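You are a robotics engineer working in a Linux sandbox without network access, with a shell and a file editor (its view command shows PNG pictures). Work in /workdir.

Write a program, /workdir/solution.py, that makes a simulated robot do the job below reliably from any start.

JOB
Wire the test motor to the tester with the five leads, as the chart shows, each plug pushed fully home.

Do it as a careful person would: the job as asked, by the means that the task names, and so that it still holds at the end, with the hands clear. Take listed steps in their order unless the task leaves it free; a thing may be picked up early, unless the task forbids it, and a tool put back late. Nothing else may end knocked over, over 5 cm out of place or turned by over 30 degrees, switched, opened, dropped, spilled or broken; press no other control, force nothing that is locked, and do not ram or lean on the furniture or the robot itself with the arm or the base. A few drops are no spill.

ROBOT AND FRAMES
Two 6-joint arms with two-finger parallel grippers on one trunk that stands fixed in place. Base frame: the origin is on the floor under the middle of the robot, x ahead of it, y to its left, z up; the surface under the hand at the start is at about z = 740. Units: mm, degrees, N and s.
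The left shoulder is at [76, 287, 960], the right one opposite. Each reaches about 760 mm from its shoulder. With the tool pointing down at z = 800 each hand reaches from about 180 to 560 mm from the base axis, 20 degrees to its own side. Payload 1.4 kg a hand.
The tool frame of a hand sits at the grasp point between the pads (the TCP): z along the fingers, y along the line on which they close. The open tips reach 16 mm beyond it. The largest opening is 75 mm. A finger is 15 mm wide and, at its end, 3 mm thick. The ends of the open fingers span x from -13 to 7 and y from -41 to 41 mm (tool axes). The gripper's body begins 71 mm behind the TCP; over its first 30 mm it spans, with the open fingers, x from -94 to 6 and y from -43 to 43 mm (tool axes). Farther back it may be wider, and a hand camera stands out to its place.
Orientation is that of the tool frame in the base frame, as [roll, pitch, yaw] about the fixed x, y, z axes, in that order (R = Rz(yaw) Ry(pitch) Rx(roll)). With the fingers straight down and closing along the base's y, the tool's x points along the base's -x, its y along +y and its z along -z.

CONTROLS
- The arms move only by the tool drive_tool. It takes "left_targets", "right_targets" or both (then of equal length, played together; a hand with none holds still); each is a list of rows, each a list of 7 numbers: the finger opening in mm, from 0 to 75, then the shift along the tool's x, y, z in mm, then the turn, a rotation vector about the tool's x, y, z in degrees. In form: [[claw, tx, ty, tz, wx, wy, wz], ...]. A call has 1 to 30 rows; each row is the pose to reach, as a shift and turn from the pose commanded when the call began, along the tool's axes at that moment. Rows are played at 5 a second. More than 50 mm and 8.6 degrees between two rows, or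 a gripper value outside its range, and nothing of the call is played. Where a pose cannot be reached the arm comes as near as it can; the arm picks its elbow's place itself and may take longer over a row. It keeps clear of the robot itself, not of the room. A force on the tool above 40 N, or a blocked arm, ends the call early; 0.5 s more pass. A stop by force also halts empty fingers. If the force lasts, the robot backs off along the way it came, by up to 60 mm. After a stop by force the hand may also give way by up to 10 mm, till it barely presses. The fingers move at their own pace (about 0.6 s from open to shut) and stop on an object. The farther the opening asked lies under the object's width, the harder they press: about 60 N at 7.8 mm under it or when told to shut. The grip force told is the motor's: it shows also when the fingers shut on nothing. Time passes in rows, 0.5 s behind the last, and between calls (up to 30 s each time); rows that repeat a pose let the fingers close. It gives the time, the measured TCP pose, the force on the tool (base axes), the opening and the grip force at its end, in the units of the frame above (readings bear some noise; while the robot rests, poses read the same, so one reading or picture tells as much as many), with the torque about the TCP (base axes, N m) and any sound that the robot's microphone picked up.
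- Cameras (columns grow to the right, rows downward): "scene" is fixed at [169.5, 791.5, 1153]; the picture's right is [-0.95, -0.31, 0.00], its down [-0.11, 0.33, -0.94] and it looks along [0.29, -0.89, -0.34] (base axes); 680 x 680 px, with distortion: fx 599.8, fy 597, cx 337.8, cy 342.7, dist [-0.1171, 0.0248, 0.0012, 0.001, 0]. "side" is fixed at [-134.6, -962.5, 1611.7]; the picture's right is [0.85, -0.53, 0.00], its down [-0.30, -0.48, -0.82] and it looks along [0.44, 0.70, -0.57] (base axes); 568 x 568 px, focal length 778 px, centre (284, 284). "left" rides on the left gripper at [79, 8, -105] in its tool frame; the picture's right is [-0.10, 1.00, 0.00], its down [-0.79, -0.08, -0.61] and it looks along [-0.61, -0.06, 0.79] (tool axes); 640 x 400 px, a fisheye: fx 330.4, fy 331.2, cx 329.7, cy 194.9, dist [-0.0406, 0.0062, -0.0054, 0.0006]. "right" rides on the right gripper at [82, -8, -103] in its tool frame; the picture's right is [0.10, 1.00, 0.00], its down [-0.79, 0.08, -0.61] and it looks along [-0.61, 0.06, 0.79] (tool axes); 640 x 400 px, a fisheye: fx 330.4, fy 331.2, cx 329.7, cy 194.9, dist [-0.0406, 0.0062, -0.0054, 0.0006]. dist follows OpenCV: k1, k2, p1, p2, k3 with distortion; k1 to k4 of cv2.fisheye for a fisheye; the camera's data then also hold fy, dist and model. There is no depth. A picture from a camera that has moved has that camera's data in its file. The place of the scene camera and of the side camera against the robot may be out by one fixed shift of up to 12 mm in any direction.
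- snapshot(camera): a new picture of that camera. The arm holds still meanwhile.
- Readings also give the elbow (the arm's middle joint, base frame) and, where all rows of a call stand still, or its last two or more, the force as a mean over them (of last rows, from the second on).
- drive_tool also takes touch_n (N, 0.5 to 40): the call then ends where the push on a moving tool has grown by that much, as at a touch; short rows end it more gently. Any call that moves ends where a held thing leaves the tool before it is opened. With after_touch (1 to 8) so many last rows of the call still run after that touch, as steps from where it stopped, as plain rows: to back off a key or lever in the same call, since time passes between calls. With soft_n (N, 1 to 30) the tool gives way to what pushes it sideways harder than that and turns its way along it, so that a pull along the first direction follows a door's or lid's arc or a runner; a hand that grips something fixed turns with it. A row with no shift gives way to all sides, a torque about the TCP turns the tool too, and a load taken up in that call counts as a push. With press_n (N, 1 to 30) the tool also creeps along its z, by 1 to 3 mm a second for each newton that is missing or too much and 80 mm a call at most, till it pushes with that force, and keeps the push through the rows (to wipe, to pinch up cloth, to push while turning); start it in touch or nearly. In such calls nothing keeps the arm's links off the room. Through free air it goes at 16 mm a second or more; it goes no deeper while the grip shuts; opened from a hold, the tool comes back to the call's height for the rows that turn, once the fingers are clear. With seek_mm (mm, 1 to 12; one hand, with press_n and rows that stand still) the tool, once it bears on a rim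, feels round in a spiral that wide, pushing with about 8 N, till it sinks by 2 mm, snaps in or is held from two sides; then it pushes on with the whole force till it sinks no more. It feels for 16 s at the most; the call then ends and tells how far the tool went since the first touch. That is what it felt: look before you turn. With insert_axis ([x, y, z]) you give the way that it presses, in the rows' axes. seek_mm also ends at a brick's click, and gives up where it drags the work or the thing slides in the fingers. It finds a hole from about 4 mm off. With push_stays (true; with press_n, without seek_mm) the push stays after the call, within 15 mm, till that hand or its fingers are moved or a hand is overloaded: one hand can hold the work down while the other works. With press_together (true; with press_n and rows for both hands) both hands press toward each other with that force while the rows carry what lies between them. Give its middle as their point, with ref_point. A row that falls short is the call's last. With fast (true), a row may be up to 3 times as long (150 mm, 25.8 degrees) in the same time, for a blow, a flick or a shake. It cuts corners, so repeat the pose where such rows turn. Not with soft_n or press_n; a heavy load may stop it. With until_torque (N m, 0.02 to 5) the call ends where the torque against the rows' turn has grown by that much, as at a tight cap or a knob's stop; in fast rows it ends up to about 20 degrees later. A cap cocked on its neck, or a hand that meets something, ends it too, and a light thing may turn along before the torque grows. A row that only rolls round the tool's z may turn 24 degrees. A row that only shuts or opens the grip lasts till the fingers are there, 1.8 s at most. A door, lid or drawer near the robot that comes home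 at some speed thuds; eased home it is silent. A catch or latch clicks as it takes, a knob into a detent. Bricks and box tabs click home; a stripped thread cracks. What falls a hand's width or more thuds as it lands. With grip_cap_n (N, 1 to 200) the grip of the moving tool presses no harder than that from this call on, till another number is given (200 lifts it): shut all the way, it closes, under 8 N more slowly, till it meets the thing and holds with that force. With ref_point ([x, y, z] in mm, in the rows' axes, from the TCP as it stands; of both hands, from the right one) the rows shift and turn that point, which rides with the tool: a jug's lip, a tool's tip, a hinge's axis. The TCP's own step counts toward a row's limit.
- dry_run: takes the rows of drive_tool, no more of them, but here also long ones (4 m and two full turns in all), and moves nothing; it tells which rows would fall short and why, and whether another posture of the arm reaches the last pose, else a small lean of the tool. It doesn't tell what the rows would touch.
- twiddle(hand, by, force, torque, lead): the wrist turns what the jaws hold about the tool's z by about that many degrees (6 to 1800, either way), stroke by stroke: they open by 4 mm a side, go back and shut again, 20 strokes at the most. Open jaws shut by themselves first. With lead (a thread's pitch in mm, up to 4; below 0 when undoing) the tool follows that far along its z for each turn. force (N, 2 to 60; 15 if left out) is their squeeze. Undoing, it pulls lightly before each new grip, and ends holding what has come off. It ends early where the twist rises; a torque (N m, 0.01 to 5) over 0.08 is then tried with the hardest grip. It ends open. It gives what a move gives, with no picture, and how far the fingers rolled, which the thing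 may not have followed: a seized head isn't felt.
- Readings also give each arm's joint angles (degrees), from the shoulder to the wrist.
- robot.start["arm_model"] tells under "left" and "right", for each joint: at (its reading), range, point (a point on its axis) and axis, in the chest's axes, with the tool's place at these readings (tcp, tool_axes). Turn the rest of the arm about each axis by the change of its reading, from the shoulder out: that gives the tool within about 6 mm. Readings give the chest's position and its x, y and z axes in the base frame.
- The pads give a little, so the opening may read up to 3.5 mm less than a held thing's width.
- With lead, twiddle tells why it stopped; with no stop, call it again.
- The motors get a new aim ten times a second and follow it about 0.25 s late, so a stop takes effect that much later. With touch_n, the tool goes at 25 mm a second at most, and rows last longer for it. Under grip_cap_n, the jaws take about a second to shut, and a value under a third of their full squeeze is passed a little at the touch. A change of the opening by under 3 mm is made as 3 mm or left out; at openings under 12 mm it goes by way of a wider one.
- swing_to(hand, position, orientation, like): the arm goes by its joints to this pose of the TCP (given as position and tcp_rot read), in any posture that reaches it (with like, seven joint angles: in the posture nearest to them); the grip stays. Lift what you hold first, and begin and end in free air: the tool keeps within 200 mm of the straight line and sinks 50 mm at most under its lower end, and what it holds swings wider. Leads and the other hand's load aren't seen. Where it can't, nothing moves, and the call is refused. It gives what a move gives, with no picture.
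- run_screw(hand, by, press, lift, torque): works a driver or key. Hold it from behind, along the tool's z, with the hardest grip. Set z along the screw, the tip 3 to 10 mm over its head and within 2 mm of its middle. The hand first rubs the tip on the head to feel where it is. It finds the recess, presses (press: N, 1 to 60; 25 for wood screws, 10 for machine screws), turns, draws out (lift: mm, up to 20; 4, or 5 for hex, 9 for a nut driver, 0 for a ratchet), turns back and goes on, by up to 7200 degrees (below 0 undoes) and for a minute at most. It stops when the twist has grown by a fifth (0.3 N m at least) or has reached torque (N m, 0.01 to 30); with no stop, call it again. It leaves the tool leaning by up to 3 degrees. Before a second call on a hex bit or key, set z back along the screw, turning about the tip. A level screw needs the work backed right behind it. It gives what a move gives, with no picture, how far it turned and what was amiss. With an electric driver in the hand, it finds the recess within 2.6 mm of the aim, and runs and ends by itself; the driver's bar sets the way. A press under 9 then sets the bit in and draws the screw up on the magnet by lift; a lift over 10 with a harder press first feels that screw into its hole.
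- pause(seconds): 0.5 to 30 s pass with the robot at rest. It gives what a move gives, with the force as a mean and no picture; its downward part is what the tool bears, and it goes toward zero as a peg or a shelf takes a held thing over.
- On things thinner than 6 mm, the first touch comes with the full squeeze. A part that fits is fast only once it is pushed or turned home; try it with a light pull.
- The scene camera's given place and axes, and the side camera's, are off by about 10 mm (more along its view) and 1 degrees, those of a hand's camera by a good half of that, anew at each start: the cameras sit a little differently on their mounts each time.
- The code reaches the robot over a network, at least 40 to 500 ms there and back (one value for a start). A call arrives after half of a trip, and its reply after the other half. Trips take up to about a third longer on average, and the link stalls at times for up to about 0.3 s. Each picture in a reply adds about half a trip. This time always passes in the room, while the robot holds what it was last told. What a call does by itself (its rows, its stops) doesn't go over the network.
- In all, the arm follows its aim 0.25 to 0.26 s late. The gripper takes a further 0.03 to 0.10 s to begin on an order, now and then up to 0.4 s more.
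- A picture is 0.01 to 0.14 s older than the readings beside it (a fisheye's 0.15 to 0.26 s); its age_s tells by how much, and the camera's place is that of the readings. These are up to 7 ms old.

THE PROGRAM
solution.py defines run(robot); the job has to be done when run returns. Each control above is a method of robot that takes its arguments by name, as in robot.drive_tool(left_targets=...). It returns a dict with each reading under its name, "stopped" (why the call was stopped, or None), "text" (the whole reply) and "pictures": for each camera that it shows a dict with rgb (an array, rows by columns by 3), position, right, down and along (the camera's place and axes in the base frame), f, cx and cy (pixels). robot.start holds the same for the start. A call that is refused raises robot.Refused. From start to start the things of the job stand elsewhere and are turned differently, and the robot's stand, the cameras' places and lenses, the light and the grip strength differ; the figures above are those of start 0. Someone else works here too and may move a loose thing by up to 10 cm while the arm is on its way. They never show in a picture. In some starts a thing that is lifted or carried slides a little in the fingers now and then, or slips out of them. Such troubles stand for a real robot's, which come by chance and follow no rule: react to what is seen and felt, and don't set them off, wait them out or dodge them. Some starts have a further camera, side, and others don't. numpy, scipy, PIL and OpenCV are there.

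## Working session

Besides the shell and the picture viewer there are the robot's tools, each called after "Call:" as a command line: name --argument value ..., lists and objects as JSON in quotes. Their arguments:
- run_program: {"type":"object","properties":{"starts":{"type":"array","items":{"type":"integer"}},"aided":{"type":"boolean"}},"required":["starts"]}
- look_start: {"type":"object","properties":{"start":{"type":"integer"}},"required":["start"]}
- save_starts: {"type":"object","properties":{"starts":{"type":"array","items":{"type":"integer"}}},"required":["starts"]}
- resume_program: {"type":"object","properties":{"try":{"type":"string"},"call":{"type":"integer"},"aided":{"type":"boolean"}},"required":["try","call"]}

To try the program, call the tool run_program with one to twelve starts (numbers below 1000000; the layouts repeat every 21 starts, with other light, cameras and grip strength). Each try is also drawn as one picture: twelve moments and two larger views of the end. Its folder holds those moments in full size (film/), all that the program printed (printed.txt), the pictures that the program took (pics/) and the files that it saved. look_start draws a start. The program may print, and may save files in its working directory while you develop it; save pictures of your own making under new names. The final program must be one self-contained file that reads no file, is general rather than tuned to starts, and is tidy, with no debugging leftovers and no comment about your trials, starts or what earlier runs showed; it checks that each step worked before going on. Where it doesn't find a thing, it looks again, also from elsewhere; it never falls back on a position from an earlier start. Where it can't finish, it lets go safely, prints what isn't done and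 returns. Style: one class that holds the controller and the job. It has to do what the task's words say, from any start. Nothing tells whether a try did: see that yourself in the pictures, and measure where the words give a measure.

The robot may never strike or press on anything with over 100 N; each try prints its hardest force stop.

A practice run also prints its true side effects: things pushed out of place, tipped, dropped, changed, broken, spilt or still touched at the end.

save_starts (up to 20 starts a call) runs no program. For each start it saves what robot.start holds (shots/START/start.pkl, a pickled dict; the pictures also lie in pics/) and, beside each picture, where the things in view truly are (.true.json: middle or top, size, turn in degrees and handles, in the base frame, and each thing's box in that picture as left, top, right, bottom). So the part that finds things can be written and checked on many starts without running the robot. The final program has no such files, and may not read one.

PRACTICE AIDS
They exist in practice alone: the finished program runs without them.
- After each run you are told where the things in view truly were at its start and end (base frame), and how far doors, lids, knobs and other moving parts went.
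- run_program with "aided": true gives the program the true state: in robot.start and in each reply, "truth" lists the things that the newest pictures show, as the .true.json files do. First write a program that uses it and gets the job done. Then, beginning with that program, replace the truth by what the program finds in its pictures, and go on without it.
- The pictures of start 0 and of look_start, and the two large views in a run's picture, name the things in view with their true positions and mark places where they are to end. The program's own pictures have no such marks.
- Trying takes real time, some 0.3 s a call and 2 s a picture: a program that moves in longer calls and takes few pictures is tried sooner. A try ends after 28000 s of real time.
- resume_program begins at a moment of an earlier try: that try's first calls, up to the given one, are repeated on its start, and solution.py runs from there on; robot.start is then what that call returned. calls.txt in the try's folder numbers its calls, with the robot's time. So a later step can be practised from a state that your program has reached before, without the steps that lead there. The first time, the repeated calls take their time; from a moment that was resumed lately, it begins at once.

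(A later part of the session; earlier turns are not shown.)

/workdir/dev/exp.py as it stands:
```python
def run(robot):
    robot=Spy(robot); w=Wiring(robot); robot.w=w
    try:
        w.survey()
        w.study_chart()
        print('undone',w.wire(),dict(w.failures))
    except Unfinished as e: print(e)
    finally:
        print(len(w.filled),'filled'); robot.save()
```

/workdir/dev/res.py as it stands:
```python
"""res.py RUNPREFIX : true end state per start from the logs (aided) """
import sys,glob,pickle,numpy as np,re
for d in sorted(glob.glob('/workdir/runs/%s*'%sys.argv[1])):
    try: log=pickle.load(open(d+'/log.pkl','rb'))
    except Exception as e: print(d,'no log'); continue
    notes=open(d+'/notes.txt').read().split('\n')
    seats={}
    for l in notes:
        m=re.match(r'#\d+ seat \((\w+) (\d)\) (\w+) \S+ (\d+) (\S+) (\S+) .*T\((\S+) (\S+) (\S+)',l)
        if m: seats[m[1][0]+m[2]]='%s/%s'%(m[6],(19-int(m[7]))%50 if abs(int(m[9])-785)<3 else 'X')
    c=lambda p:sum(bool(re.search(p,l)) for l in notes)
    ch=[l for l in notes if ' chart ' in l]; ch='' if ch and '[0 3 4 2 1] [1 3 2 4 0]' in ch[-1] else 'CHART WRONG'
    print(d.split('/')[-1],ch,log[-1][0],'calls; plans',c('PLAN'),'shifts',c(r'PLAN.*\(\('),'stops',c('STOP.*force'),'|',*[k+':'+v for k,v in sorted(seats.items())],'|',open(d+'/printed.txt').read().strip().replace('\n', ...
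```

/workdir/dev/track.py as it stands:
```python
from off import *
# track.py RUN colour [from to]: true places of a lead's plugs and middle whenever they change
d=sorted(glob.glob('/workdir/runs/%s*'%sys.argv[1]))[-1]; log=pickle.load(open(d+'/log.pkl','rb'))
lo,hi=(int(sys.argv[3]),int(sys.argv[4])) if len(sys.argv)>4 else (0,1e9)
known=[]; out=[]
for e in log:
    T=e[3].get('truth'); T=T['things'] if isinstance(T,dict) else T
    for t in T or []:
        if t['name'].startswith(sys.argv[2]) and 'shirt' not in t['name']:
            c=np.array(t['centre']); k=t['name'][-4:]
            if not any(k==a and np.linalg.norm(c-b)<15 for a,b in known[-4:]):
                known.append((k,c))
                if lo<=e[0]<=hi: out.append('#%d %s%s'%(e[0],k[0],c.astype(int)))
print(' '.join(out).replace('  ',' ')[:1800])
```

Call:
run_program --starts '[44,33,32,41,42,46,29,30,31,34,36,38]' --aided true

```text
start 44: the program ran to its end; ended at 1296 s after 657 calls; force stops 0; side effects: none; picture: runs/031_start44/film.png
truly, at the start (base frame, mm): brown lead middle [378.0, -31.0, 742.0]; brown plug middle [352.0, 242.0, 746.0], turned -19.0 degrees; brown plug middle [403.0, -304.0, 746.0], turned -32.0 degrees; blue lead middle [192.0, -171.0, 742.0]; blue plug middle [179.0, 103.0, 746.0], turned -9.0 degrees; blue plug middle [205.0, -445.0, 746.0], turned -148.0 degrees; green lead middle [364.0, -182.0, 742.0]; green plug middle [353.0, 92.0, 746.0], turned -6.0 degrees; green plug middle [375.0, -456.0, 746.0], turned -160.0 degrees; red lead middle [250.0, -74.0, 743.0]; red plug middle [258.0, 199.0, 746.0], turned -178.0 degrees; red plug middle [201.0, -338.0, 750.0], turned -37.0 degrees; yellow lead middle [264.0, -164.0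, 743.0]; yellow plug middle [288.0, 107.0, 746.0], turned -7.0 degrees; yellow plug middle [246.0, -435.0, 746.0], turned -19.0 degrees
truly, at the end (base frame, mm): brown lead middle [312.0, -116.0, 760.0]; brown plug middle [419.0, 75.0, 785.0], turned 90.0 degrees; brown plug middle [419.0, -242.0, 785.0], turned 118.0 degrees; blue lead middle [285.0, -79.0, 759.0]; blue plug middle [419.0, 30.0, 785.0], turned 71.0 degrees; blue plug middle [419.0, -197.0, 785.0], turned 90.0 degrees; green lead middle [324.0, -186.0, 756.0]; green plug middle [419.0, -15.0, 785.0], turned -83.0 degrees; green plug middle [419.0, -377.0, 785.0], turned 90.0 degrees; red lead middle [310.0, -153.0, 757.0]; red plug middle [419.0, -60.0, 785.0], turned 75.0 degrees; red plug middle [419.0, -332.0, 785.0], turned 82.0 degrees; yellow lead middle [290.0, -171.0, 757.0]; yellow plug middle [419.0, -105.0, 785.0], turned 174.0 degrees; yellow plug middle [418.0, -287.0, 785.0], turned -93.0 degrees; yellow t-shirt middle [425.0, -786.0, 775.0], its own corners (two of the hem, then the upper outer ends) [[430.0, -706.0, 742.0], [448.0, -782.0, 741.0], [327.0, -803.0, 741.0], [498.0, -726.0, 743.0]], the middle of its top edge [372.0, -878.0, 742.0], 17% lying open
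undone [] {('tester', 1): 3, ('motor', 3): 0, ('motor', 0): 0, ('motor', 1): 0, ('tester', 0): 1}
10 filled

start 33: the program ran to its end; ended at 801 s after 419 calls; force stops 0; side effects: none; picture: runs/031_start33/film.png
truly, at the start (base frame, mm): brown lead middle [411.0, -87.0, 742.0]; brown plug middle [397.0, 187.0, 746.0], turned -32.0 degrees; brown plug middle [424.0, -360.0, 746.0], turned -36.0 degrees; blue lead middle [297.0, -135.0, 742.0]; blue plug middle [310.0, 138.0, 746.0], turned -17.0 degrees; blue plug middle [283.0, -409.0, 746.0], turned -166.0 degrees; green lead middle [483.0, -222.0, 743.0]; green plug middle [454.0, 45.0, 746.0], turned 179.0 degrees; green plug middle [526.0, -490.0, 746.0], turned -171.0 degrees; red lead middle [463.0, -248.0, 742.0]; red plug middle [491.0, 25.0, 746.0], turned -164.0 degrees; red plug middle [438.0, -521.0, 746.0], turned -168.0 degrees; yellow lead middle [395.0, -215.0, 742.0]; yellow plug middle [401.0, 58.0, 746.0], turned 178.0 degrees; yellow plug middle [389.0, -489.0, 746.0], turned -11.0 degrees
truly, at the end (base frame, mm): brown lead middle [398.0, -82.0, 759.0]; brown plug middle [519.0, 75.0, 785.0], turned -79.0 degrees; brown plug middle [519.0, -242.0, 785.0], turned -84.0 degrees; blue lead middle [384.0, -89.0, 759.0]; blue plug middle [519.0, 30.0, 785.0], turned 70.0 degrees; blue plug middle [519.0, -197.0, 785.0], turned 89.0 degrees; green lead middle [408.0, -197.0, 758.0]; green plug middle [519.0, -15.0, 785.0], turned 91.0 degrees; green plug middle [519.0, -377.0, 785.0], turned 90.0 degrees; red lead middle [399.0, -207.0, 759.0]; red plug middle [519.0, -60.0, 785.0], turned -90.0 degrees; red plug middle [519.0, -332.0, 785.0], turned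 -99.0 degrees; yellow lead middle [383.0, -188.0, 758.0]; yellow plug middle [519.0, -105.0, 785.0], turned 163.0 degrees; yellow plug middle [519.0, -287.0, 785.0], turned -121.0 degrees; yellow t-shirt middle [525.0, -786.0, 775.0], its own corners (two of the hem, then the upper outer ends) [[530.0, -706.0, 742.0], [548.0, -781.0, 741.0], [427.0, -803.0, 741.0], [598.0, -726.0, 743.0]], the middle of its top edge [473.0, -878.0, 742.0], 17% lying open
undone [] {('tester', 3): 0}
10 filled

start 32: the program ran to its end; ended at 1703 s after 960 calls; force stops 0; side effects: none; picture: runs/031_start32/film.png
truly, at the start (base frame, mm): brown lead middle [390.0, -101.0, 742.0]; brown plug middle [399.0, 173.0, 746.0], turned -24.0 degrees; brown plug middle [380.0, -375.0, 746.0], turned -48.0 degrees; blue lead middle [200.0, -195.0, 742.0]; blue plug middle [208.0, 78.0, 746.0], turned -16.0 degrees; blue plug middle [193.0, -469.0, 746.0], turned -165.0 degrees; green lead middle [397.0, -238.0, 743.0]; green plug middle [359.0, 26.0, 746.0], turned -180.0 degrees; green plug middle [428.0, -507.0, 746.0], turned -173.0 degrees; red lead middle [252.0, -125.0, 742.0]; red plug middle [253.0, 149.0, 746.0], turned -44.0 degrees; red plug middle [251.0, -399.0, 746.0], turned -144.0 degrees; yellow lead middle [342.0, -162.0, 742.0]; yellow plug middle [348.0, 111.0, 746.0], turned -177.0 degrees; yellow plug middle [337.0, -436.0, 746.0], turned -4.0 degrees
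truly, at the end (base frame, mm): brown lead middle [319.0, -109.0, 758.0]; brown plug middle [419.0, 75.0, 785.0], turned 90.0 degrees; brown plug middle [419.0, -242.0, 785.0], turned 58.0 degrees; blue lead middle [287.0, -87.0, 759.0]; blue plug middle [419.0, 30.0, 785.0], turned -96.0 degrees; blue plug middle [418.0, -197.0, 785.0], turned 87.0 degrees; green lead middle [310.0, -195.0, 758.0]; green plug middle [419.0, -15.0, 785.0], turned 161.0 degrees; green plug middle [419.0, -377.0, 785.0], turned 90.0 degrees; red lead middle [288.0, -196.0, 758.0]; red plug middle [419.0, -60.0, 785.0], turned 90.0 degrees; red plug middle [419.0, -332.0, 785.0], turned 73.0 degrees; yellow lead middle [305.0, -228.0, 768.0]; yellow plug middle [419.0, -105.0, 785.0], turned -122.0 degrees; yellow plug middle [419.0, -287.0, 785.0], turned 91.0 degrees; yellow t-shirt middle [425.0, -786.0, 775.0], its own corners (two of the hem, then the upper outer ends) [[430.0, -706.0, 742.0], [448.0, -782.0, 741.0], [327.0, -803.0, 741.0], [498.0, -726.0, 743.0]], the middle of its top edge [372.0, -878.0, 742.0], 17% lying open
undone [] {('motor', 0): 0, ('tester', 1): 0, ('tester', 2): 1, ('motor', 4): 0, ('tester', 0): 5, ('motor', 2): 2}
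10 filled

start 41: the program ran to its end; ended at 973 s after 598 calls; force stops 1, the hardest at 45 N; side effects: none; picture: runs/031_start41/film.png
truly, at the start (base frame, mm): brown lead middle [496.0, -130.0, 742.0]; brown plug middle [496.0, 144.0, 746.0], turned -25.0 degrees; brown plug middle [495.0, -404.0, 746.0], turned -156.0 degrees; blue lead middle [295.0, -42.0, 742.0]; blue plug middle [296.0, 232.0, 746.0], turned -14.0 degrees; blue plug middle [295.0, -316.0, 746.0], turned -164.0 degrees; green lead middle [454.0, -66.0, 742.0]; green plug middle [461.0, 208.0, 746.0], turned -9.0 degrees; green plug middle [484.0, -335.0, 746.0], turned 15.0 degrees; red lead middle [350.0, -39.0, 742.0]; red plug middle [353.0, 235.0, 746.0], turned -45.0 degrees; red plug middle [348.0, -313.0, 746.0], turned -145.0 degrees; yellow lead middle [403.0, -158.0, 742.0]; yellow plug middle [362.0, 113.0, 746.0], turned -162.0 degrees; yellow plug middle [445.0, -428.0, 746.0], turned 9.0 degrees; yellow t-shirt middle [525.0, -686.0, 775.0], its own corners (two of the hem, then the upper outer ends) [[530.0, -606.0, 742.0], [548.0, -682.0, 741.0], [427.0, -703.0, 741.0], [598.0, -626.0, 743.0]], the middle of its top edge [472.0, -778.0, 742.0], 17% lying open
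truly, at the end (base frame, mm): brown lead middle [413.0, -16.0, 760.0]; brown plug middle [519.0, 175.0, 785.0], turned 90.0 degrees; brown plug middle [519.0, -142.0, 785.0], turned 62.0 degrees; blue lead middle [386.0, 18.0, 763.0]; blue plug middle [519.0, 130.0, 785.0], turned 86.0 degrees; blue plug middle [519.0, -97.0, 785.0], turned -88.0 degrees; green lead middle [409.0, -92.0, 757.0]; green plug middle [519.0, 85.0, 785.0], turned -97.0 degrees; green plug middle [519.0, -277.0, 785.0], turned 94.0 degrees; red lead middle [392.0, -71.0, 760.0]; red plug middle [519.0, 40.0, 785.0], turned -83.0 degrees; red plug middle [519.0, -232.0, 785.0], turned -84.0 degrees; yellow lead middle [381.0, -114.0, 758.0]; yellow plug middle [519.0, -5.0, 785.0], turned 96.0 degrees; yellow plug middle [519.0, -187.0, 785.0], turned 89.0 degrees; yellow t-shirt middle [525.0, -686.0, 775.0], its own corners (two of the hem, then the upper outer ends) [[530.0, -606.0, 742.0], [548.0, -682.0, 741.0], [427.0, -703.0, 741.0], [598.0, -626.0, 743.0]], the middle of its top edge [472.0, -778.0, 742.0], 17% lying open
undone [] {('motor', 4): 1, ('tester', 0): 3}
10 filled

start 42: the program ran to its end; ended at 807 s after 463 calls; force stops 0; side effects: none; picture: runs/031_start42/film.png
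truly, at the start (base frame, mm): brown lead middle [423.0, -13.0, 742.0]; brown plug middle [426.0, 261.0, 746.0], turned -20.0 degrees; brown plug middle [421.0, -287.0, 746.0], turned -18.0 degrees; blue lead middle [363.0, -181.0, 743.0]; blue plug middle [283.0, 81.0, 747.0], turned -167.0 degrees; blue plug middle [429.0, -448.0, 746.0], turned 7.0 degrees; green lead middle [480.0, -40.0, 742.0]; green plug middle [472.0, 234.0, 746.0], turned -4.0 degrees; green plug middle [488.0, -314.0, 746.0], turned -166.0 degrees; red lead middle [315.0, 57.0, 742.0]; red plug middle [316.0, 330.0, 746.0], turned -149.0 degrees; red plug middle [322.0, -215.0, 746.0], turned 2.0 degrees; yellow lead middle [402.0, 74.0, 743.0]; yellow plug middle [409.0, 346.0, 746.0], turned -158.0 degrees; yellow plug middle [456.0, -189.0, 747.0], turned 122.0 degrees
truly, at the end (base frame, mm): brown lead middle [401.0, 4.0, 757.0]; brown plug middle [519.0, 175.0, 785.0], turned 88.0 degrees; brown plug middle [519.0, -142.0, 785.0], turned 77.0 degrees; blue lead middle [396.0, -25.0, 759.0]; blue plug middle [519.0, 130.0, 785.0], turned -76.0 degrees; blue plug middle [519.0, -97.0, 785.0], turned 96.0 degrees; green lead middle [411.0, -94.0, 756.0]; green plug middle [519.0, 85.0, 785.0], turned 91.0 degrees; green plug middle [519.0, -277.0, 785.0], turned 85.0 degrees; red lead middle [392.0, -85.0, 759.0]; red plug middle [519.0, 40.0, 785.0], turned 84.0 degrees; red plug middle [519.0, -232.0, 785.0], turned 87.0 degrees; yellow lead middle [403.0, -49.0, 760.0]; yellow plug middle [519.0, -5.0, 785.0], turned 89.0 degrees; yellow plug middle [519.0, -187.0, 785.0], turned 81.0 degrees; yellow t-shirt middle [525.0, -686.0, 775.0], its own corners (two of the hem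, then the upper outer ends) [[530.0, -606.0, 742.0], [548.0, -682.0, 741.0], [427.0, -703.0, 741.0], [598.0, -626.0, 743.0]], the middle of its top edge [472.0, -778.0, 742.0], 17% lying open
undone [] {('tester', 0): 0}
10 filled

start 46: the program ran to its end; ended at 1004 s after 586 calls; force stops 0; side effects: none; picture: runs/031_start46/film.png
truly, at the start (base frame, mm): brown lead middle [430.0, -164.0, 742.0]; brown plug middle [432.0, 110.0, 746.0], turned -25.0 degrees; brown plug middle [429.0, -438.0, 746.0], turned -38.0 degrees; blue lead middle [246.0, 69.0, 742.0]; blue plug middle [249.0, 343.0, 746.0], turned -15.0 degrees; blue plug middle [243.0, -205.0, 746.0], turned -164.0 degrees; green lead middle [404.0, -82.0, 742.0]; green plug middle [417.0, 191.0, 746.0], turned -11.0 degrees; green plug middle [392.0, -356.0, 746.0], turned -165.0 degrees; red lead middle [272.0, -47.0, 742.0]; red plug middle [266.0, 227.0, 746.0], turned -43.0 degrees; red plug middle [278.0, -321.0, 746.0], turned -143.0 degrees; yellow lead middle [333.0, -59.0, 742.0]; yellow plug middle [324.0, 215.0, 746.0], turned -161.0 degrees; yellow plug middle [341.0, -332.0, 746.0], turned -10.0 degrees
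truly, at the end (base frame, mm): brown lead middle [357.0, 15.0, 762.0]; brown plug middle [469.0, 175.0, 785.0], turned 87.0 degrees; brown plug middle [469.0, -142.0, 785.0], turned 89.0 degrees; blue lead middle [333.0, 16.0, 760.0]; blue plug middle [469.0, 130.0, 785.0], turned -83.0 degrees; blue plug middle [469.0, -97.0, 785.0], turned -86.0 degrees; green lead middle [364.0, -78.0, 757.0]; green plug middle [469.0, 85.0, 785.0], turned 89.0 degrees; green plug middle [469.0, -277.0, 785.0], turned 87.0 degrees; red lead middle [355.0, -61.0, 761.0]; red plug middle [469.0, 40.0, 785.0], turned -93.0 degrees; red plug middle [469.0, -232.0, 785.0], turned 86.0 degrees; yellow lead middle [329.0, -95.0, 758.0]; yellow plug middle [469.0, -5.0, 785.0], turned -94.0 degrees; yellow plug middle [469.0, -187.0, 785.0], turned 93.0 degrees; yellow t-shirt middle [475.0, -686.0, 775.0], its own corners (two of the hem, then the upper outer ends) [[480.0, -606.0, 742.0], [498.0, -681.0, 741.0], [377.0, -703.0, 741.0], [548.0, -626.0, 743.0]], the middle of its top edge [423.0, -778.0, 742.0], 17% lying open
undone [] {('tester', 0): 1, ('tester', 2): 2}
10 filled

start 29: the program ran to its end; ended at 803 s after 466 calls; force stops 0; side effects: none; picture: runs/031_start29/film.png
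truly, at the start (base frame, mm): brown lead middle [374.0, 110.0, 744.0]; brown plug middle [330.0, 381.0, 746.0], turned -171.0 degrees; brown plug middle [415.0, -162.0, 746.0], turned 9.0 degrees; blue lead middle [359.0, -108.0, 743.0]; blue plug middle [350.0, 165.0, 747.0], turned 178.0 degrees; blue plug middle [376.0, -382.0, 747.0], turned 2.0 degrees; green lead middle [495.0, 72.0, 742.0]; green plug middle [484.0, 346.0, 746.0], turned -6.0 degrees; green plug middle [506.0, -201.0, 746.0], turned -160.0 degrees; red lead middle [373.0, 109.0, 744.0]; red plug middle [399.0, 374.0, 746.0], turned -3.0 degrees; red plug middle [346.0, -156.0, 746.0], turned 10.0 degrees; yellow lead middle [374.0, -14.0, 742.0]; yellow plug middle [365.0, 260.0, 746.0], turned 4.0 degrees; yellow plug middle [378.0, -288.0, 746.0], turned -177.0 degrees
truly, at the end (base frame, mm): brown lead middle [405.0, 50.0, 760.0]; brown plug middle [519.0, 225.0, 785.0], turned 90.0 degrees; brown plug middle [519.0, -92.0, 785.0], turned 89.0 degrees; blue lead middle [403.0, 21.0, 765.0]; blue plug middle [519.0, 180.0, 785.0], turned 87.0 degrees; blue plug middle [519.0, -47.0, 785.0], turned 89.0 degrees; green lead middle [409.0, -46.0, 758.0]; green plug middle [519.0, 135.0, 785.0], turned 92.0 degrees; green plug middle [519.0, -227.0, 785.0], turned -55.0 degrees; red lead middle [399.0, -14.0, 761.0]; red plug middle [519.0, 90.0, 785.0], turned -64.0 degrees; red plug middle [519.0, -182.0, 785.0], turned 84.0 degrees; yellow lead middle [399.0, 3.0, 761.0]; yellow plug middle [519.0, 45.0, 785.0], turned -90.0 degrees; yellow plug middle [519.0, -137.0, 785.0], turned -90.0 degrees; yellow t-shirt middle [525.0, -636.0, 775.0], its own corners (two of the hem, then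 the upper outer ends) [[530.0, -556.0, 742.0], [548.0, -632.0, 741.0], [427.0, -653.0, 741.0], [598.0, -576.0, 743.0]], the middle of its top edge [472.0, -728.0, 742.0], 17% lying open
undone [] {('motor', 4): 0, ('tester', 4): 1, ('tester', 1): 0, ('tester', 3): 0}
10 filled

start 30: the program ran to its end; ended at 808 s after 486 calls; force stops 0; side effects: none; picture: runs/031_start30/film.png
truly, at the start (base frame, mm): brown lead middle [434.0, 69.0, 742.0]; brown plug middle [459.0, 342.0, 746.0], turned -6.0 degrees; brown plug middle [415.0, -204.0, 747.0], turned -178.0 degrees; blue lead middle [288.0, 40.0, 742.0]; blue plug middle [292.0, 314.0, 746.0], turned -15.0 degrees; blue plug middle [285.0, -234.0, 746.0], turned -164.0 degrees; green lead middle [479.0, -33.0, 742.0]; green plug middle [469.0, 240.0, 746.0], turned -3.0 degrees; green plug middle [486.0, -306.0, 746.0], turned -11.0 degrees; red lead middle [397.0, -130.0, 742.0]; red plug middle [336.0, 137.0, 746.0], turned -129.0 degrees; red plug middle [458.0, -397.0, 746.0], turned -151.0 degrees; yellow lead middle [460.0, 90.0, 747.0]; yellow plug middle [406.0, 359.0, 746.0], turned -171.0 degrees; yellow plug middle [485.0, -182.0, 746.0], turned 8.0 degrees; yellow t-shirt middle [525.0, -636.0, 775.0], its own corners (two of the hem, then the upper outer ends) [[530.0, -556.0, 742.0], [548.0, -631.0, 741.0], [427.0, -653.0, 741.0], [598.0, -576.0, 743.0]], the middle of its top edge [473.0, -728.0, 742.0], 17% lying open
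truly, at the end (base frame, mm): brown lead middle [399.0, 58.0, 759.0]; brown plug middle [519.0, 225.0, 785.0], turned 77.0 degrees; brown plug middle [519.0, -92.0, 785.0], turned -90.0 degrees; blue lead middle [387.0, 51.0, 760.0]; blue plug middle [519.0, 180.0, 785.0], turned 93.0 degrees; blue plug middle [519.0, -47.0, 785.0], turned -84.0 degrees; green lead middle [411.0, -39.0, 757.0]; green plug middle [519.0, 135.0, 785.0], turned -92.0 degrees; green plug middle [519.0, -227.0, 785.0], turned 91.0 degrees; red lead middle [428.0, -38.0, 758.0]; red plug middle [519.0, 90.0, 785.0], turned -90.0 degrees; red plug middle [519.0, -182.0, 785.0], turned -89.0 degrees; yellow lead middle [396.0, 4.0, 763.0]; yellow plug middle [519.0, 45.0, 785.0], turned 90.0 degrees; yellow plug middle [519.0, -137.0, 785.0], turned 90.0 degrees; yellow t-shirt middle [525.0, -636.0, 775.0], its own corners (two of the hem, then the upper outer ends) [[530.0, -556.0, 742.0], [548.0, -631.0, 741.0], [427.0, -653.0, 741.0], [598.0, -576.0, 743.0]], the middle of its top edge [473.0, -728.0, 742.0], 17% lying open
undone [] {('tester', 2): 1, ('motor', 4): 0}
10 filled

start 31: the program ran to its end; ended at 1439 s after 803 calls; force stops 1, the hardest at 40 N; side effects: none; picture: runs/031_start31/film.png
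truly, at the start (base frame, mm): brown lead middle [447.0, 34.0, 742.0]; brown plug middle [440.0, 302.0, 746.0], turned -172.0 degrees; brown plug middle [431.0, -230.0, 746.0], turned -5.0 degrees; blue lead middle [238.0, -126.0, 742.0]; blue plug middle [232.0, 148.0, 746.0], turned -13.0 degrees; blue plug middle [244.0, -400.0, 746.0], turned -162.0 degrees; green lead middle [414.0, -94.0, 743.0]; green plug middle [434.0, 177.0, 746.0], turned -20.0 degrees; green plug middle [389.0, -366.0, 746.0], turned -5.0 degrees; red lead middle [326.0, 8.0, 742.0]; red plug middle [352.0, 280.0, 746.0], turned -50.0 degrees; red plug middle [300.0, -265.0, 746.0], turned -149.0 degrees; yellow lead middle [428.0, -37.0, 745.0]; yellow plug middle [389.0, 230.0, 746.0], turned -168.0 degrees; yellow plug middle [454.0, -308.0, 746.0], turned 11.0 degrees
truly, at the end (base frame, mm): brown lead middle [346.0, -32.0, 759.0]; brown plug middle [469.0, 125.0, 785.0], turned 89.0 degrees; brown plug middle [469.0, -192.0, 785.0], turned 90.0 degrees; blue lead middle [335.0, -41.0, 759.0]; blue plug middle [469.0, 80.0, 785.0], turned -97.0 degrees; blue plug middle [469.0, -147.0, 785.0], turned 93.0 degrees; green lead middle [352.0, -187.0, 759.0]; green plug middle [478.0, -98.0, 746.0], turned -141.0 degrees; green plug middle [469.0, -327.0, 785.0], turned -91.0 degrees; red lead middle [339.0, -142.0, 759.0]; red plug middle [469.0, -10.0, 785.0], turned 89.0 degrees; red plug middle [469.0, -282.0, 785.0], turned 89.0 degrees; yellow lead middle [421.0, -205.0, 762.0]; yellow plug middle [469.0, -55.0, 785.0], turned -98.0 degrees; yellow plug middle [469.0, -237.0, 785.0], turned 91.0 degrees; yellow t-shirt middle [475.0, -736.0, 775.0], its own corners (two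 of the hem, then the upper outer ends) [[480.0, -656.0, 742.0], [498.0, -731.0, 741.0], [377.0, -753.0, 741.0], [548.0, -676.0, 743.0]], the middle of its top edge [423.0, -828.0, 742.0], 17% lying open
undone [('tester', 2)] {('motor', 1): 1, ('motor', 2): 0, ('tester', 2): 11, ('motor', 3): 0}
9 filled

start 34: the program ran to its end; ended at 709 s after 438 calls; force stops 0; side effects: none; picture: runs/031_start34/film.png
truly, at the start (base frame, mm): brown lead middle [497.0, -62.0, 743.0]; brown plug middle [490.0, 211.0, 746.0], turned -1.0 degrees; brown plug middle [494.0, -334.0, 746.0], turned 179.0 degrees; blue lead middle [282.0, -73.0, 742.0]; blue plug middle [279.0, 201.0, 746.0], turned -10.0 degrees; blue plug middle [284.0, -347.0, 746.0], turned -167.0 degrees; green lead middle [487.0, 34.0, 742.0]; green plug middle [547.0, 299.0, 746.0], turned -18.0 degrees; green plug middle [472.0, -230.0, 746.0], turned 11.0 degrees; red lead middle [365.0, -137.0, 743.0]; red plug middle [308.0, 121.0, 746.0], turned 30.0 degrees; red plug middle [387.0, -404.0, 746.0], turned -168.0 degrees; yellow lead middle [364.0, 13.0, 743.0]; yellow plug middle [329.0, 282.0, 746.0], turned -173.0 degrees; yellow plug middle [390.0, -257.0, 746.0], turned 1.0 degrees
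truly, at the end (base frame, mm): brown lead middle [408.0, -9.0, 757.0]; brown plug middle [519.0, 175.0, 785.0], turned -137.0 degrees; brown plug middle [519.0, -142.0, 785.0], turned 90.0 degrees; blue lead middle [384.0, 9.0, 759.0]; blue plug middle [519.0, 130.0, 785.0], turned -90.0 degrees; blue plug middle [519.0, -97.0, 785.0], turned 163.0 degrees; green lead middle [414.0, -81.0, 756.0]; green plug middle [519.0, 85.0, 785.0], turned 90.0 degrees; green plug middle [519.0, -277.0, 785.0], turned 90.0 degrees; red lead middle [391.0, -106.0, 760.0]; red plug middle [519.0, 40.0, 785.0], turned -90.0 degrees; red plug middle [519.0, -232.0, 785.0], turned -114.0 degrees; yellow lead middle [378.0, -101.0, 760.0]; yellow plug middle [519.0, -5.0, 785.0], turned 82.0 degrees; yellow plug middle [519.0, -187.0, 785.0], turned 85.0 degrees; yellow t-shirt middle [525.0, -686.0, 775.0], its own corners (two of the hem, then the upper outer ends) [[530.0, -606.0, 742.0], [548.0, -682.0, 741.0], [427.0, -703.0, 741.0], [598.0, -626.0, 743.0]], the middle of its top edge [472.0, -778.0, 742.0], 17% lying open
undone [] {('tester', 0): 0, ('tester', 2): 0}
10 filled

start 36: the program ran to its end; ended at 960 s after 495 calls; force stops 0; side effects: none; picture: runs/031_start36/film.png
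truly, at the start (base frame, mm): brown lead middle [366.0, -91.0, 743.0]; brown plug middle [359.0, 183.0, 746.0], turned -178.0 degrees; brown plug middle [368.0, -365.0, 746.0], turned -2.0 degrees; blue lead middle [255.0, -80.0, 742.0]; blue plug middle [250.0, 194.0, 746.0], turned -10.0 degrees; blue plug middle [261.0, -354.0, 746.0], turned -166.0 degrees; green lead middle [467.0, 35.0, 742.0]; green plug middle [493.0, 307.0, 746.0], turned -21.0 degrees; green plug middle [446.0, -238.0, 746.0], turned -170.0 degrees; red lead middle [365.0, 81.0, 742.0]; red plug middle [431.0, 347.0, 746.0], turned -23.0 degrees; red plug middle [296.0, -184.0, 746.0], turned -175.0 degrees; yellow lead middle [297.0, 70.0, 743.0]; yellow plug middle [266.0, 335.0, 746.0], turned -172.0 degrees; yellow plug middle [358.0, -187.0, 746.0], turned 10.0 degrees
truly, at the end (base frame, mm): brown lead middle [355.0, -10.0, 758.0]; brown plug middle [468.0, 175.0, 785.0], turned -92.0 degrees; brown plug middle [469.0, -142.0, 785.0], turned 89.0 degrees; blue lead middle [348.0, -26.0, 759.0]; blue plug middle [469.0, 130.0, 785.0], turned -93.0 degrees; blue plug middle [469.0, -97.0, 785.0], turned 88.0 degrees; green lead middle [367.0, -72.0, 758.0]; green plug middle [469.0, 85.0, 785.0], turned 89.0 degrees; green plug middle [469.0, -277.0, 785.0], turned 87.0 degrees; red lead middle [364.0, -58.0, 757.0]; red plug middle [469.0, 40.0, 785.0], turned 87.0 degrees; red plug middle [469.0, -232.0, 785.0], turned 87.0 degrees; yellow lead middle [334.0, -64.0, 760.0]; yellow plug middle [469.0, -5.0, 785.0], turned 89.0 degrees; yellow plug middle [469.0, -187.0, 785.0], turned 87.0 degrees; yellow t-shirt middle [475.0, -686.0, 775.0], its own corners (two of the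 hem, then the upper outer ends) [[480.0, -606.0, 742.0], [498.0, -681.0, 741.0], [377.0, -703.0, 741.0], [548.0, -626.0, 743.0]], the middle of its top edge [423.0, -778.0, 742.0], 17% lying open
undone [] {('motor', 4): 0, ('motor', 3): 0, ('tester', 2): 0}
10 filled

start 38: the program ran to its end; ended at 1021 s after 474 calls; force stops 0; side effects: none; picture: runs/031_start38/film.png
truly, at the start (base frame, mm): brown lead middle [362.0, 127.0, 742.0]; brown plug middle [370.0, 400.0, 746.0], turned -26.0 degrees; brown plug middle [354.0, -147.0, 746.0], turned -39.0 degrees; blue lead middle [237.0, -7.0, 742.0]; blue plug middle [234.0, 267.0, 746.0], turned -13.0 degrees; blue plug middle [241.0, -281.0, 746.0], turned -163.0 degrees; green lead middle [438.0, 131.0, 742.0]; green plug middle [441.0, 405.0, 746.0], turned -9.0 degrees; green plug middle [436.0, -143.0, 746.0], turned -162.0 degrees; red lead middle [401.0, 51.0, 742.0]; red plug middle [414.0, 325.0, 746.0], turned -47.0 degrees; red plug middle [389.0, -222.0, 746.0], turned -147.0 degrees; yellow lead middle [311.0, -18.0, 742.0]; yellow plug middle [344.0, 254.0, 746.0], turned -170.0 degrees; yellow plug middle [278.0, -289.0, 746.0], turned -19.0 degrees; yellow t-shirt middle [475.0, -586.0, 775.0], its own corners (two of the hem, then the upper outer ends) [[480.0, -506.0, 742.0], [498.0, -582.0, 741.0], [377.0, -603.0, 741.0], [548.0, -526.0, 743.0]], the middle of its top edge [422.0, -678.0, 742.0], 17% lying open
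truly, at the end (base frame, mm): brown lead middle [347.0, 113.0, 759.0]; brown plug middle [469.0, 275.0, 785.0], turned 87.0 degrees; brown plug middle [469.0, -42.0, 785.0], turned -90.0 degrees; blue lead middle [336.0, 93.0, 759.0]; blue plug middle [469.0, 230.0, 785.0], turned 100.0 degrees; blue plug middle [469.0, 3.0, 785.0], turned 79.0 degrees; green lead middle [363.0, 16.0, 757.0]; green plug middle [469.0, 185.0, 785.0], turned 90.0 degrees; green plug middle [469.0, -177.0, 785.0], turned 107.0 degrees; red lead middle [366.0, 40.0, 759.0]; red plug middle [469.0, 140.0, 785.0], turned -81.0 degrees; red plug middle [469.0, -132.0, 785.0], turned 90.0 degrees; yellow lead middle [329.0, -6.0, 759.0]; yellow plug middle [469.0, 95.0, 785.0], turned -91.0 degrees; yellow plug middle [469.0, -87.0, 785.0], turned -66.0 degrees; yellow t-shirt middle [475.0, -586.0, 775.0], its own corners (two of the hem, then the upper outer ends) [[480.0, -506.0, 742.0], [498.0, -582.0, 741.0], [377.0, -603.0, 741.0], [548.0, -526.0, 743.0]], the middle of its top edge [422.0, -678.0, 742.0], 17% lying open
undone [] {('tester', 1): 0, ('motor', 3): 1}
10 filled
```

```bash
cd /workdir/dev; cp ../solution.py ../sol_031.py; python3 res.py 031 | cut -c1-175; python3 grasps.py 031_start31 | cut -c1-170; python3 track.py 031_start31 green | cut -c1-150 | head -40
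```

```text
031_start29  466 calls; plans 14 shifts 3 stops 0 | m0:-0.6/0 m1:0.2/0 m2:-0.1/0 m3:-0.4/0 m4:-0.3/0 t0:0.2/0 t1:0.3/0 t2:0.3/0 t3:0.2/0 t4:0.2/0 | undone [] {('motor', 4): 0,
031_start30  486 calls; plans 12 shifts 1 stops 0 | m0:-0.2/0 m1:0.3/0 m2:0.1/0 m3:0.0/0 m4:-0.1/0 t0:0.6/0 t1:0.4/0 t2:0.7/0 t3:0.7/0 t4:0.4/0 | undone [] {('tester', 2): 1, 
031_start31  803 calls; plans 20 shifts 10 stops 1 | m0:-0.5/0 m1:0.1/0 m2:-0.1/0 m3:-0.2/0 m4:-0.0/0 t0:-0.1/0 t1:0.3/0 t2:-2.7/X t3:-0.1/0 t4:0.2/0 | undone [('tester', 2)] 
031_start32  960 calls; plans 26 shifts 12 stops 0 | m0:0.0/1 m1:0.3/0 m2:-0.1/0 m3:0.2/0 m4:0.1/0 t0:1.0/0 t1:0.5/0 t2:0.6/0 t3:0.1/0 t4:0.4/0 | undone [] {('motor', 0): 0, (
031_start33  419 calls; plans 11 shifts 1 stops 0 | m0:-0.5/0 m1:0.0/0 m2:0.1/0 m3:-0.2/0 m4:-0.3/0 t0:0.3/0 t1:0.3/0 t2:0.3/0 t3:0.2/0 t4:0.1/0 | undone [] {('tester', 3): 0}
031_start34  438 calls; plans 12 shifts 2 stops 0 | m0:-0.7/0 m1:0.0/0 m2:-0.1/0 m3:0.1/0 m4:0.1/0 t0:0.2/0 t1:0.3/0 t2:0.2/0 t3:0.3/0 t4:0.1/0 | undone [] {('tester', 0): 0, 
031_start36  495 calls; plans 13 shifts 3 stops 0 | m0:-0.2/0 m1:0.3/0 m2:0.2/0 m3:0.0/0 m4:0.1/0 t0:0.5/1 t1:0.3/0 t2:0.3/0 t3:0.3/0 t4:0.3/0 | undone [] {('motor', 4): 0, ('
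031_start38  474 calls; plans 14 shifts 1 stops 0 | m0:-0.6/0 m1:0.1/0 m2:0.2/0 m3:-0.4/0 m4:-0.3/0 t0:0.7/0 t1:0.4/0 t2:0.4/0 t3:0.4/0 t4:0.2/0 | undone [] {('tester', 1): 0,
031_start41  598 calls; plans 17 shifts 4 stops 1 | m0:-0.5/0 m1:-0.1/0 m2:0.1/0 m3:-0.3/0 m4:-0.3/0 t0:0.1/0 t1:0.2/0 t2:0.2/0 t3:0.2/0 t4:0.0/0 | undone [] {('motor', 4): 1,
031_start42  463 calls; plans 12 shifts 2 stops 0 | m0:-0.5/0 m1:0.2/0 m2:0.1/0 m3:0.0/0 m4:0.2/0 t0:0.7/0 t1:0.6/0 t2:0.7/0 t3:0.2/0 t4:-0.1/0 | undone [] {('tester', 0): 0} 
031_start44  657 calls; plans 17 shifts 6 stops 0 | m0:-0.1/0 m1:0.7/0 m2:0.8/1 m3:0.1/0 m4:0.2/0 t0:0.5/0 t1:0.9/0 t2:0.5/0 t3:0.5/0 t4:0.6/0 | undone [] {('tester', 1): 3, (
031_start46  586 calls; plans 15 shifts 3 stops 0 | m0:-0.3/0 m1:0.2/0 m2:0.0/0 m3:0.3/0 m4:0.0/0 t0:0.4/0 t1:0.3/0 t2:-0.4/0 t3:0.2/0 t4:0.7/0 | undone [] {('tester', 0): 1, 
31 #40 bro m1 r sw12 gap11.6 pred 11 ref 6/3.9 true 17 dz-3 t90 s4 p0 | 0.41 0.50 [15.8 0.5 3.7] [2.2 8.9]
31 #121 yel t4 r sw0 gap11.6 pred 8 ref 11/4.1 true 10 dz0 t89 s6 p5 SNAP seat 0.0
31 #213 gre t2 r sw155 SHIFT t 41.0 ['spot 0.49 0.45 111 (488 -90 747 y-117 p-']
31 #237 gre t2 r sw155 SHIFT t 41.0 ['spot 0.47 0.36 100 (489 -89 748 y-118 p-']
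31 #261 gre t2 r sw155 SHIFT t 41.0 ['spot 0.50 0.48 118 (488 -90 748 y-117 p-']
31 #305 red m3 r sw12 gap11.6 pred 9 ref 9/5.0 true 8 dz0 t90 s5 p8 SNAP seat 4.3,-0.3
31 #424 bro t0 l sw0 gap11.6 pred 12 ref 16/4.9 true 13 dz1 t92 s4 p4 SNAP seat 7.0,0.1
31 #567 gre t2 r sw155 SHIFT t 15.0 4.9
31 #623 gre t2 r sw155 SHIFT t 15.0 ['spot 0.41 0.47 51 (459 -96 745 y-43 p-0.']
31 #679 gre t2 r sw155 SHIFT t 15.0 3.5
31 #743 gre t2 r sw155 SHIFT t 15.0 ['spot 0.43 0.48 50 (459 -95 745 y-47 p0.1']
#1 l[414 -94 743] #1 p[434 177 746] #1 p[ 389 -366 746] #55 l[392 -93 744] #55 p[413 180 747] #55 p[ 369 -365 747] #141 l[ 361 -137 762] #141 p[463 -7
```

```bash
cd /workdir; ls; wc dev/core.py dev/p_chart.py dev/p_plan.py dev/p_job.py dev/dbg.py dev/exp.py
```

```text
cks
dev
pics
runs
shots
sol_031.py
solution.py
start0
view
  674  4643 38245 dev/core.py
   73   524  4590 dev/p_chart.py
  188  1477 11394 dev/p_plan.py
  564  3735 33070 dev/p_job.py
   55   363  3145 dev/dbg.py
    9    17   269 dev/exp.py
 1563 10759 90713 total
```

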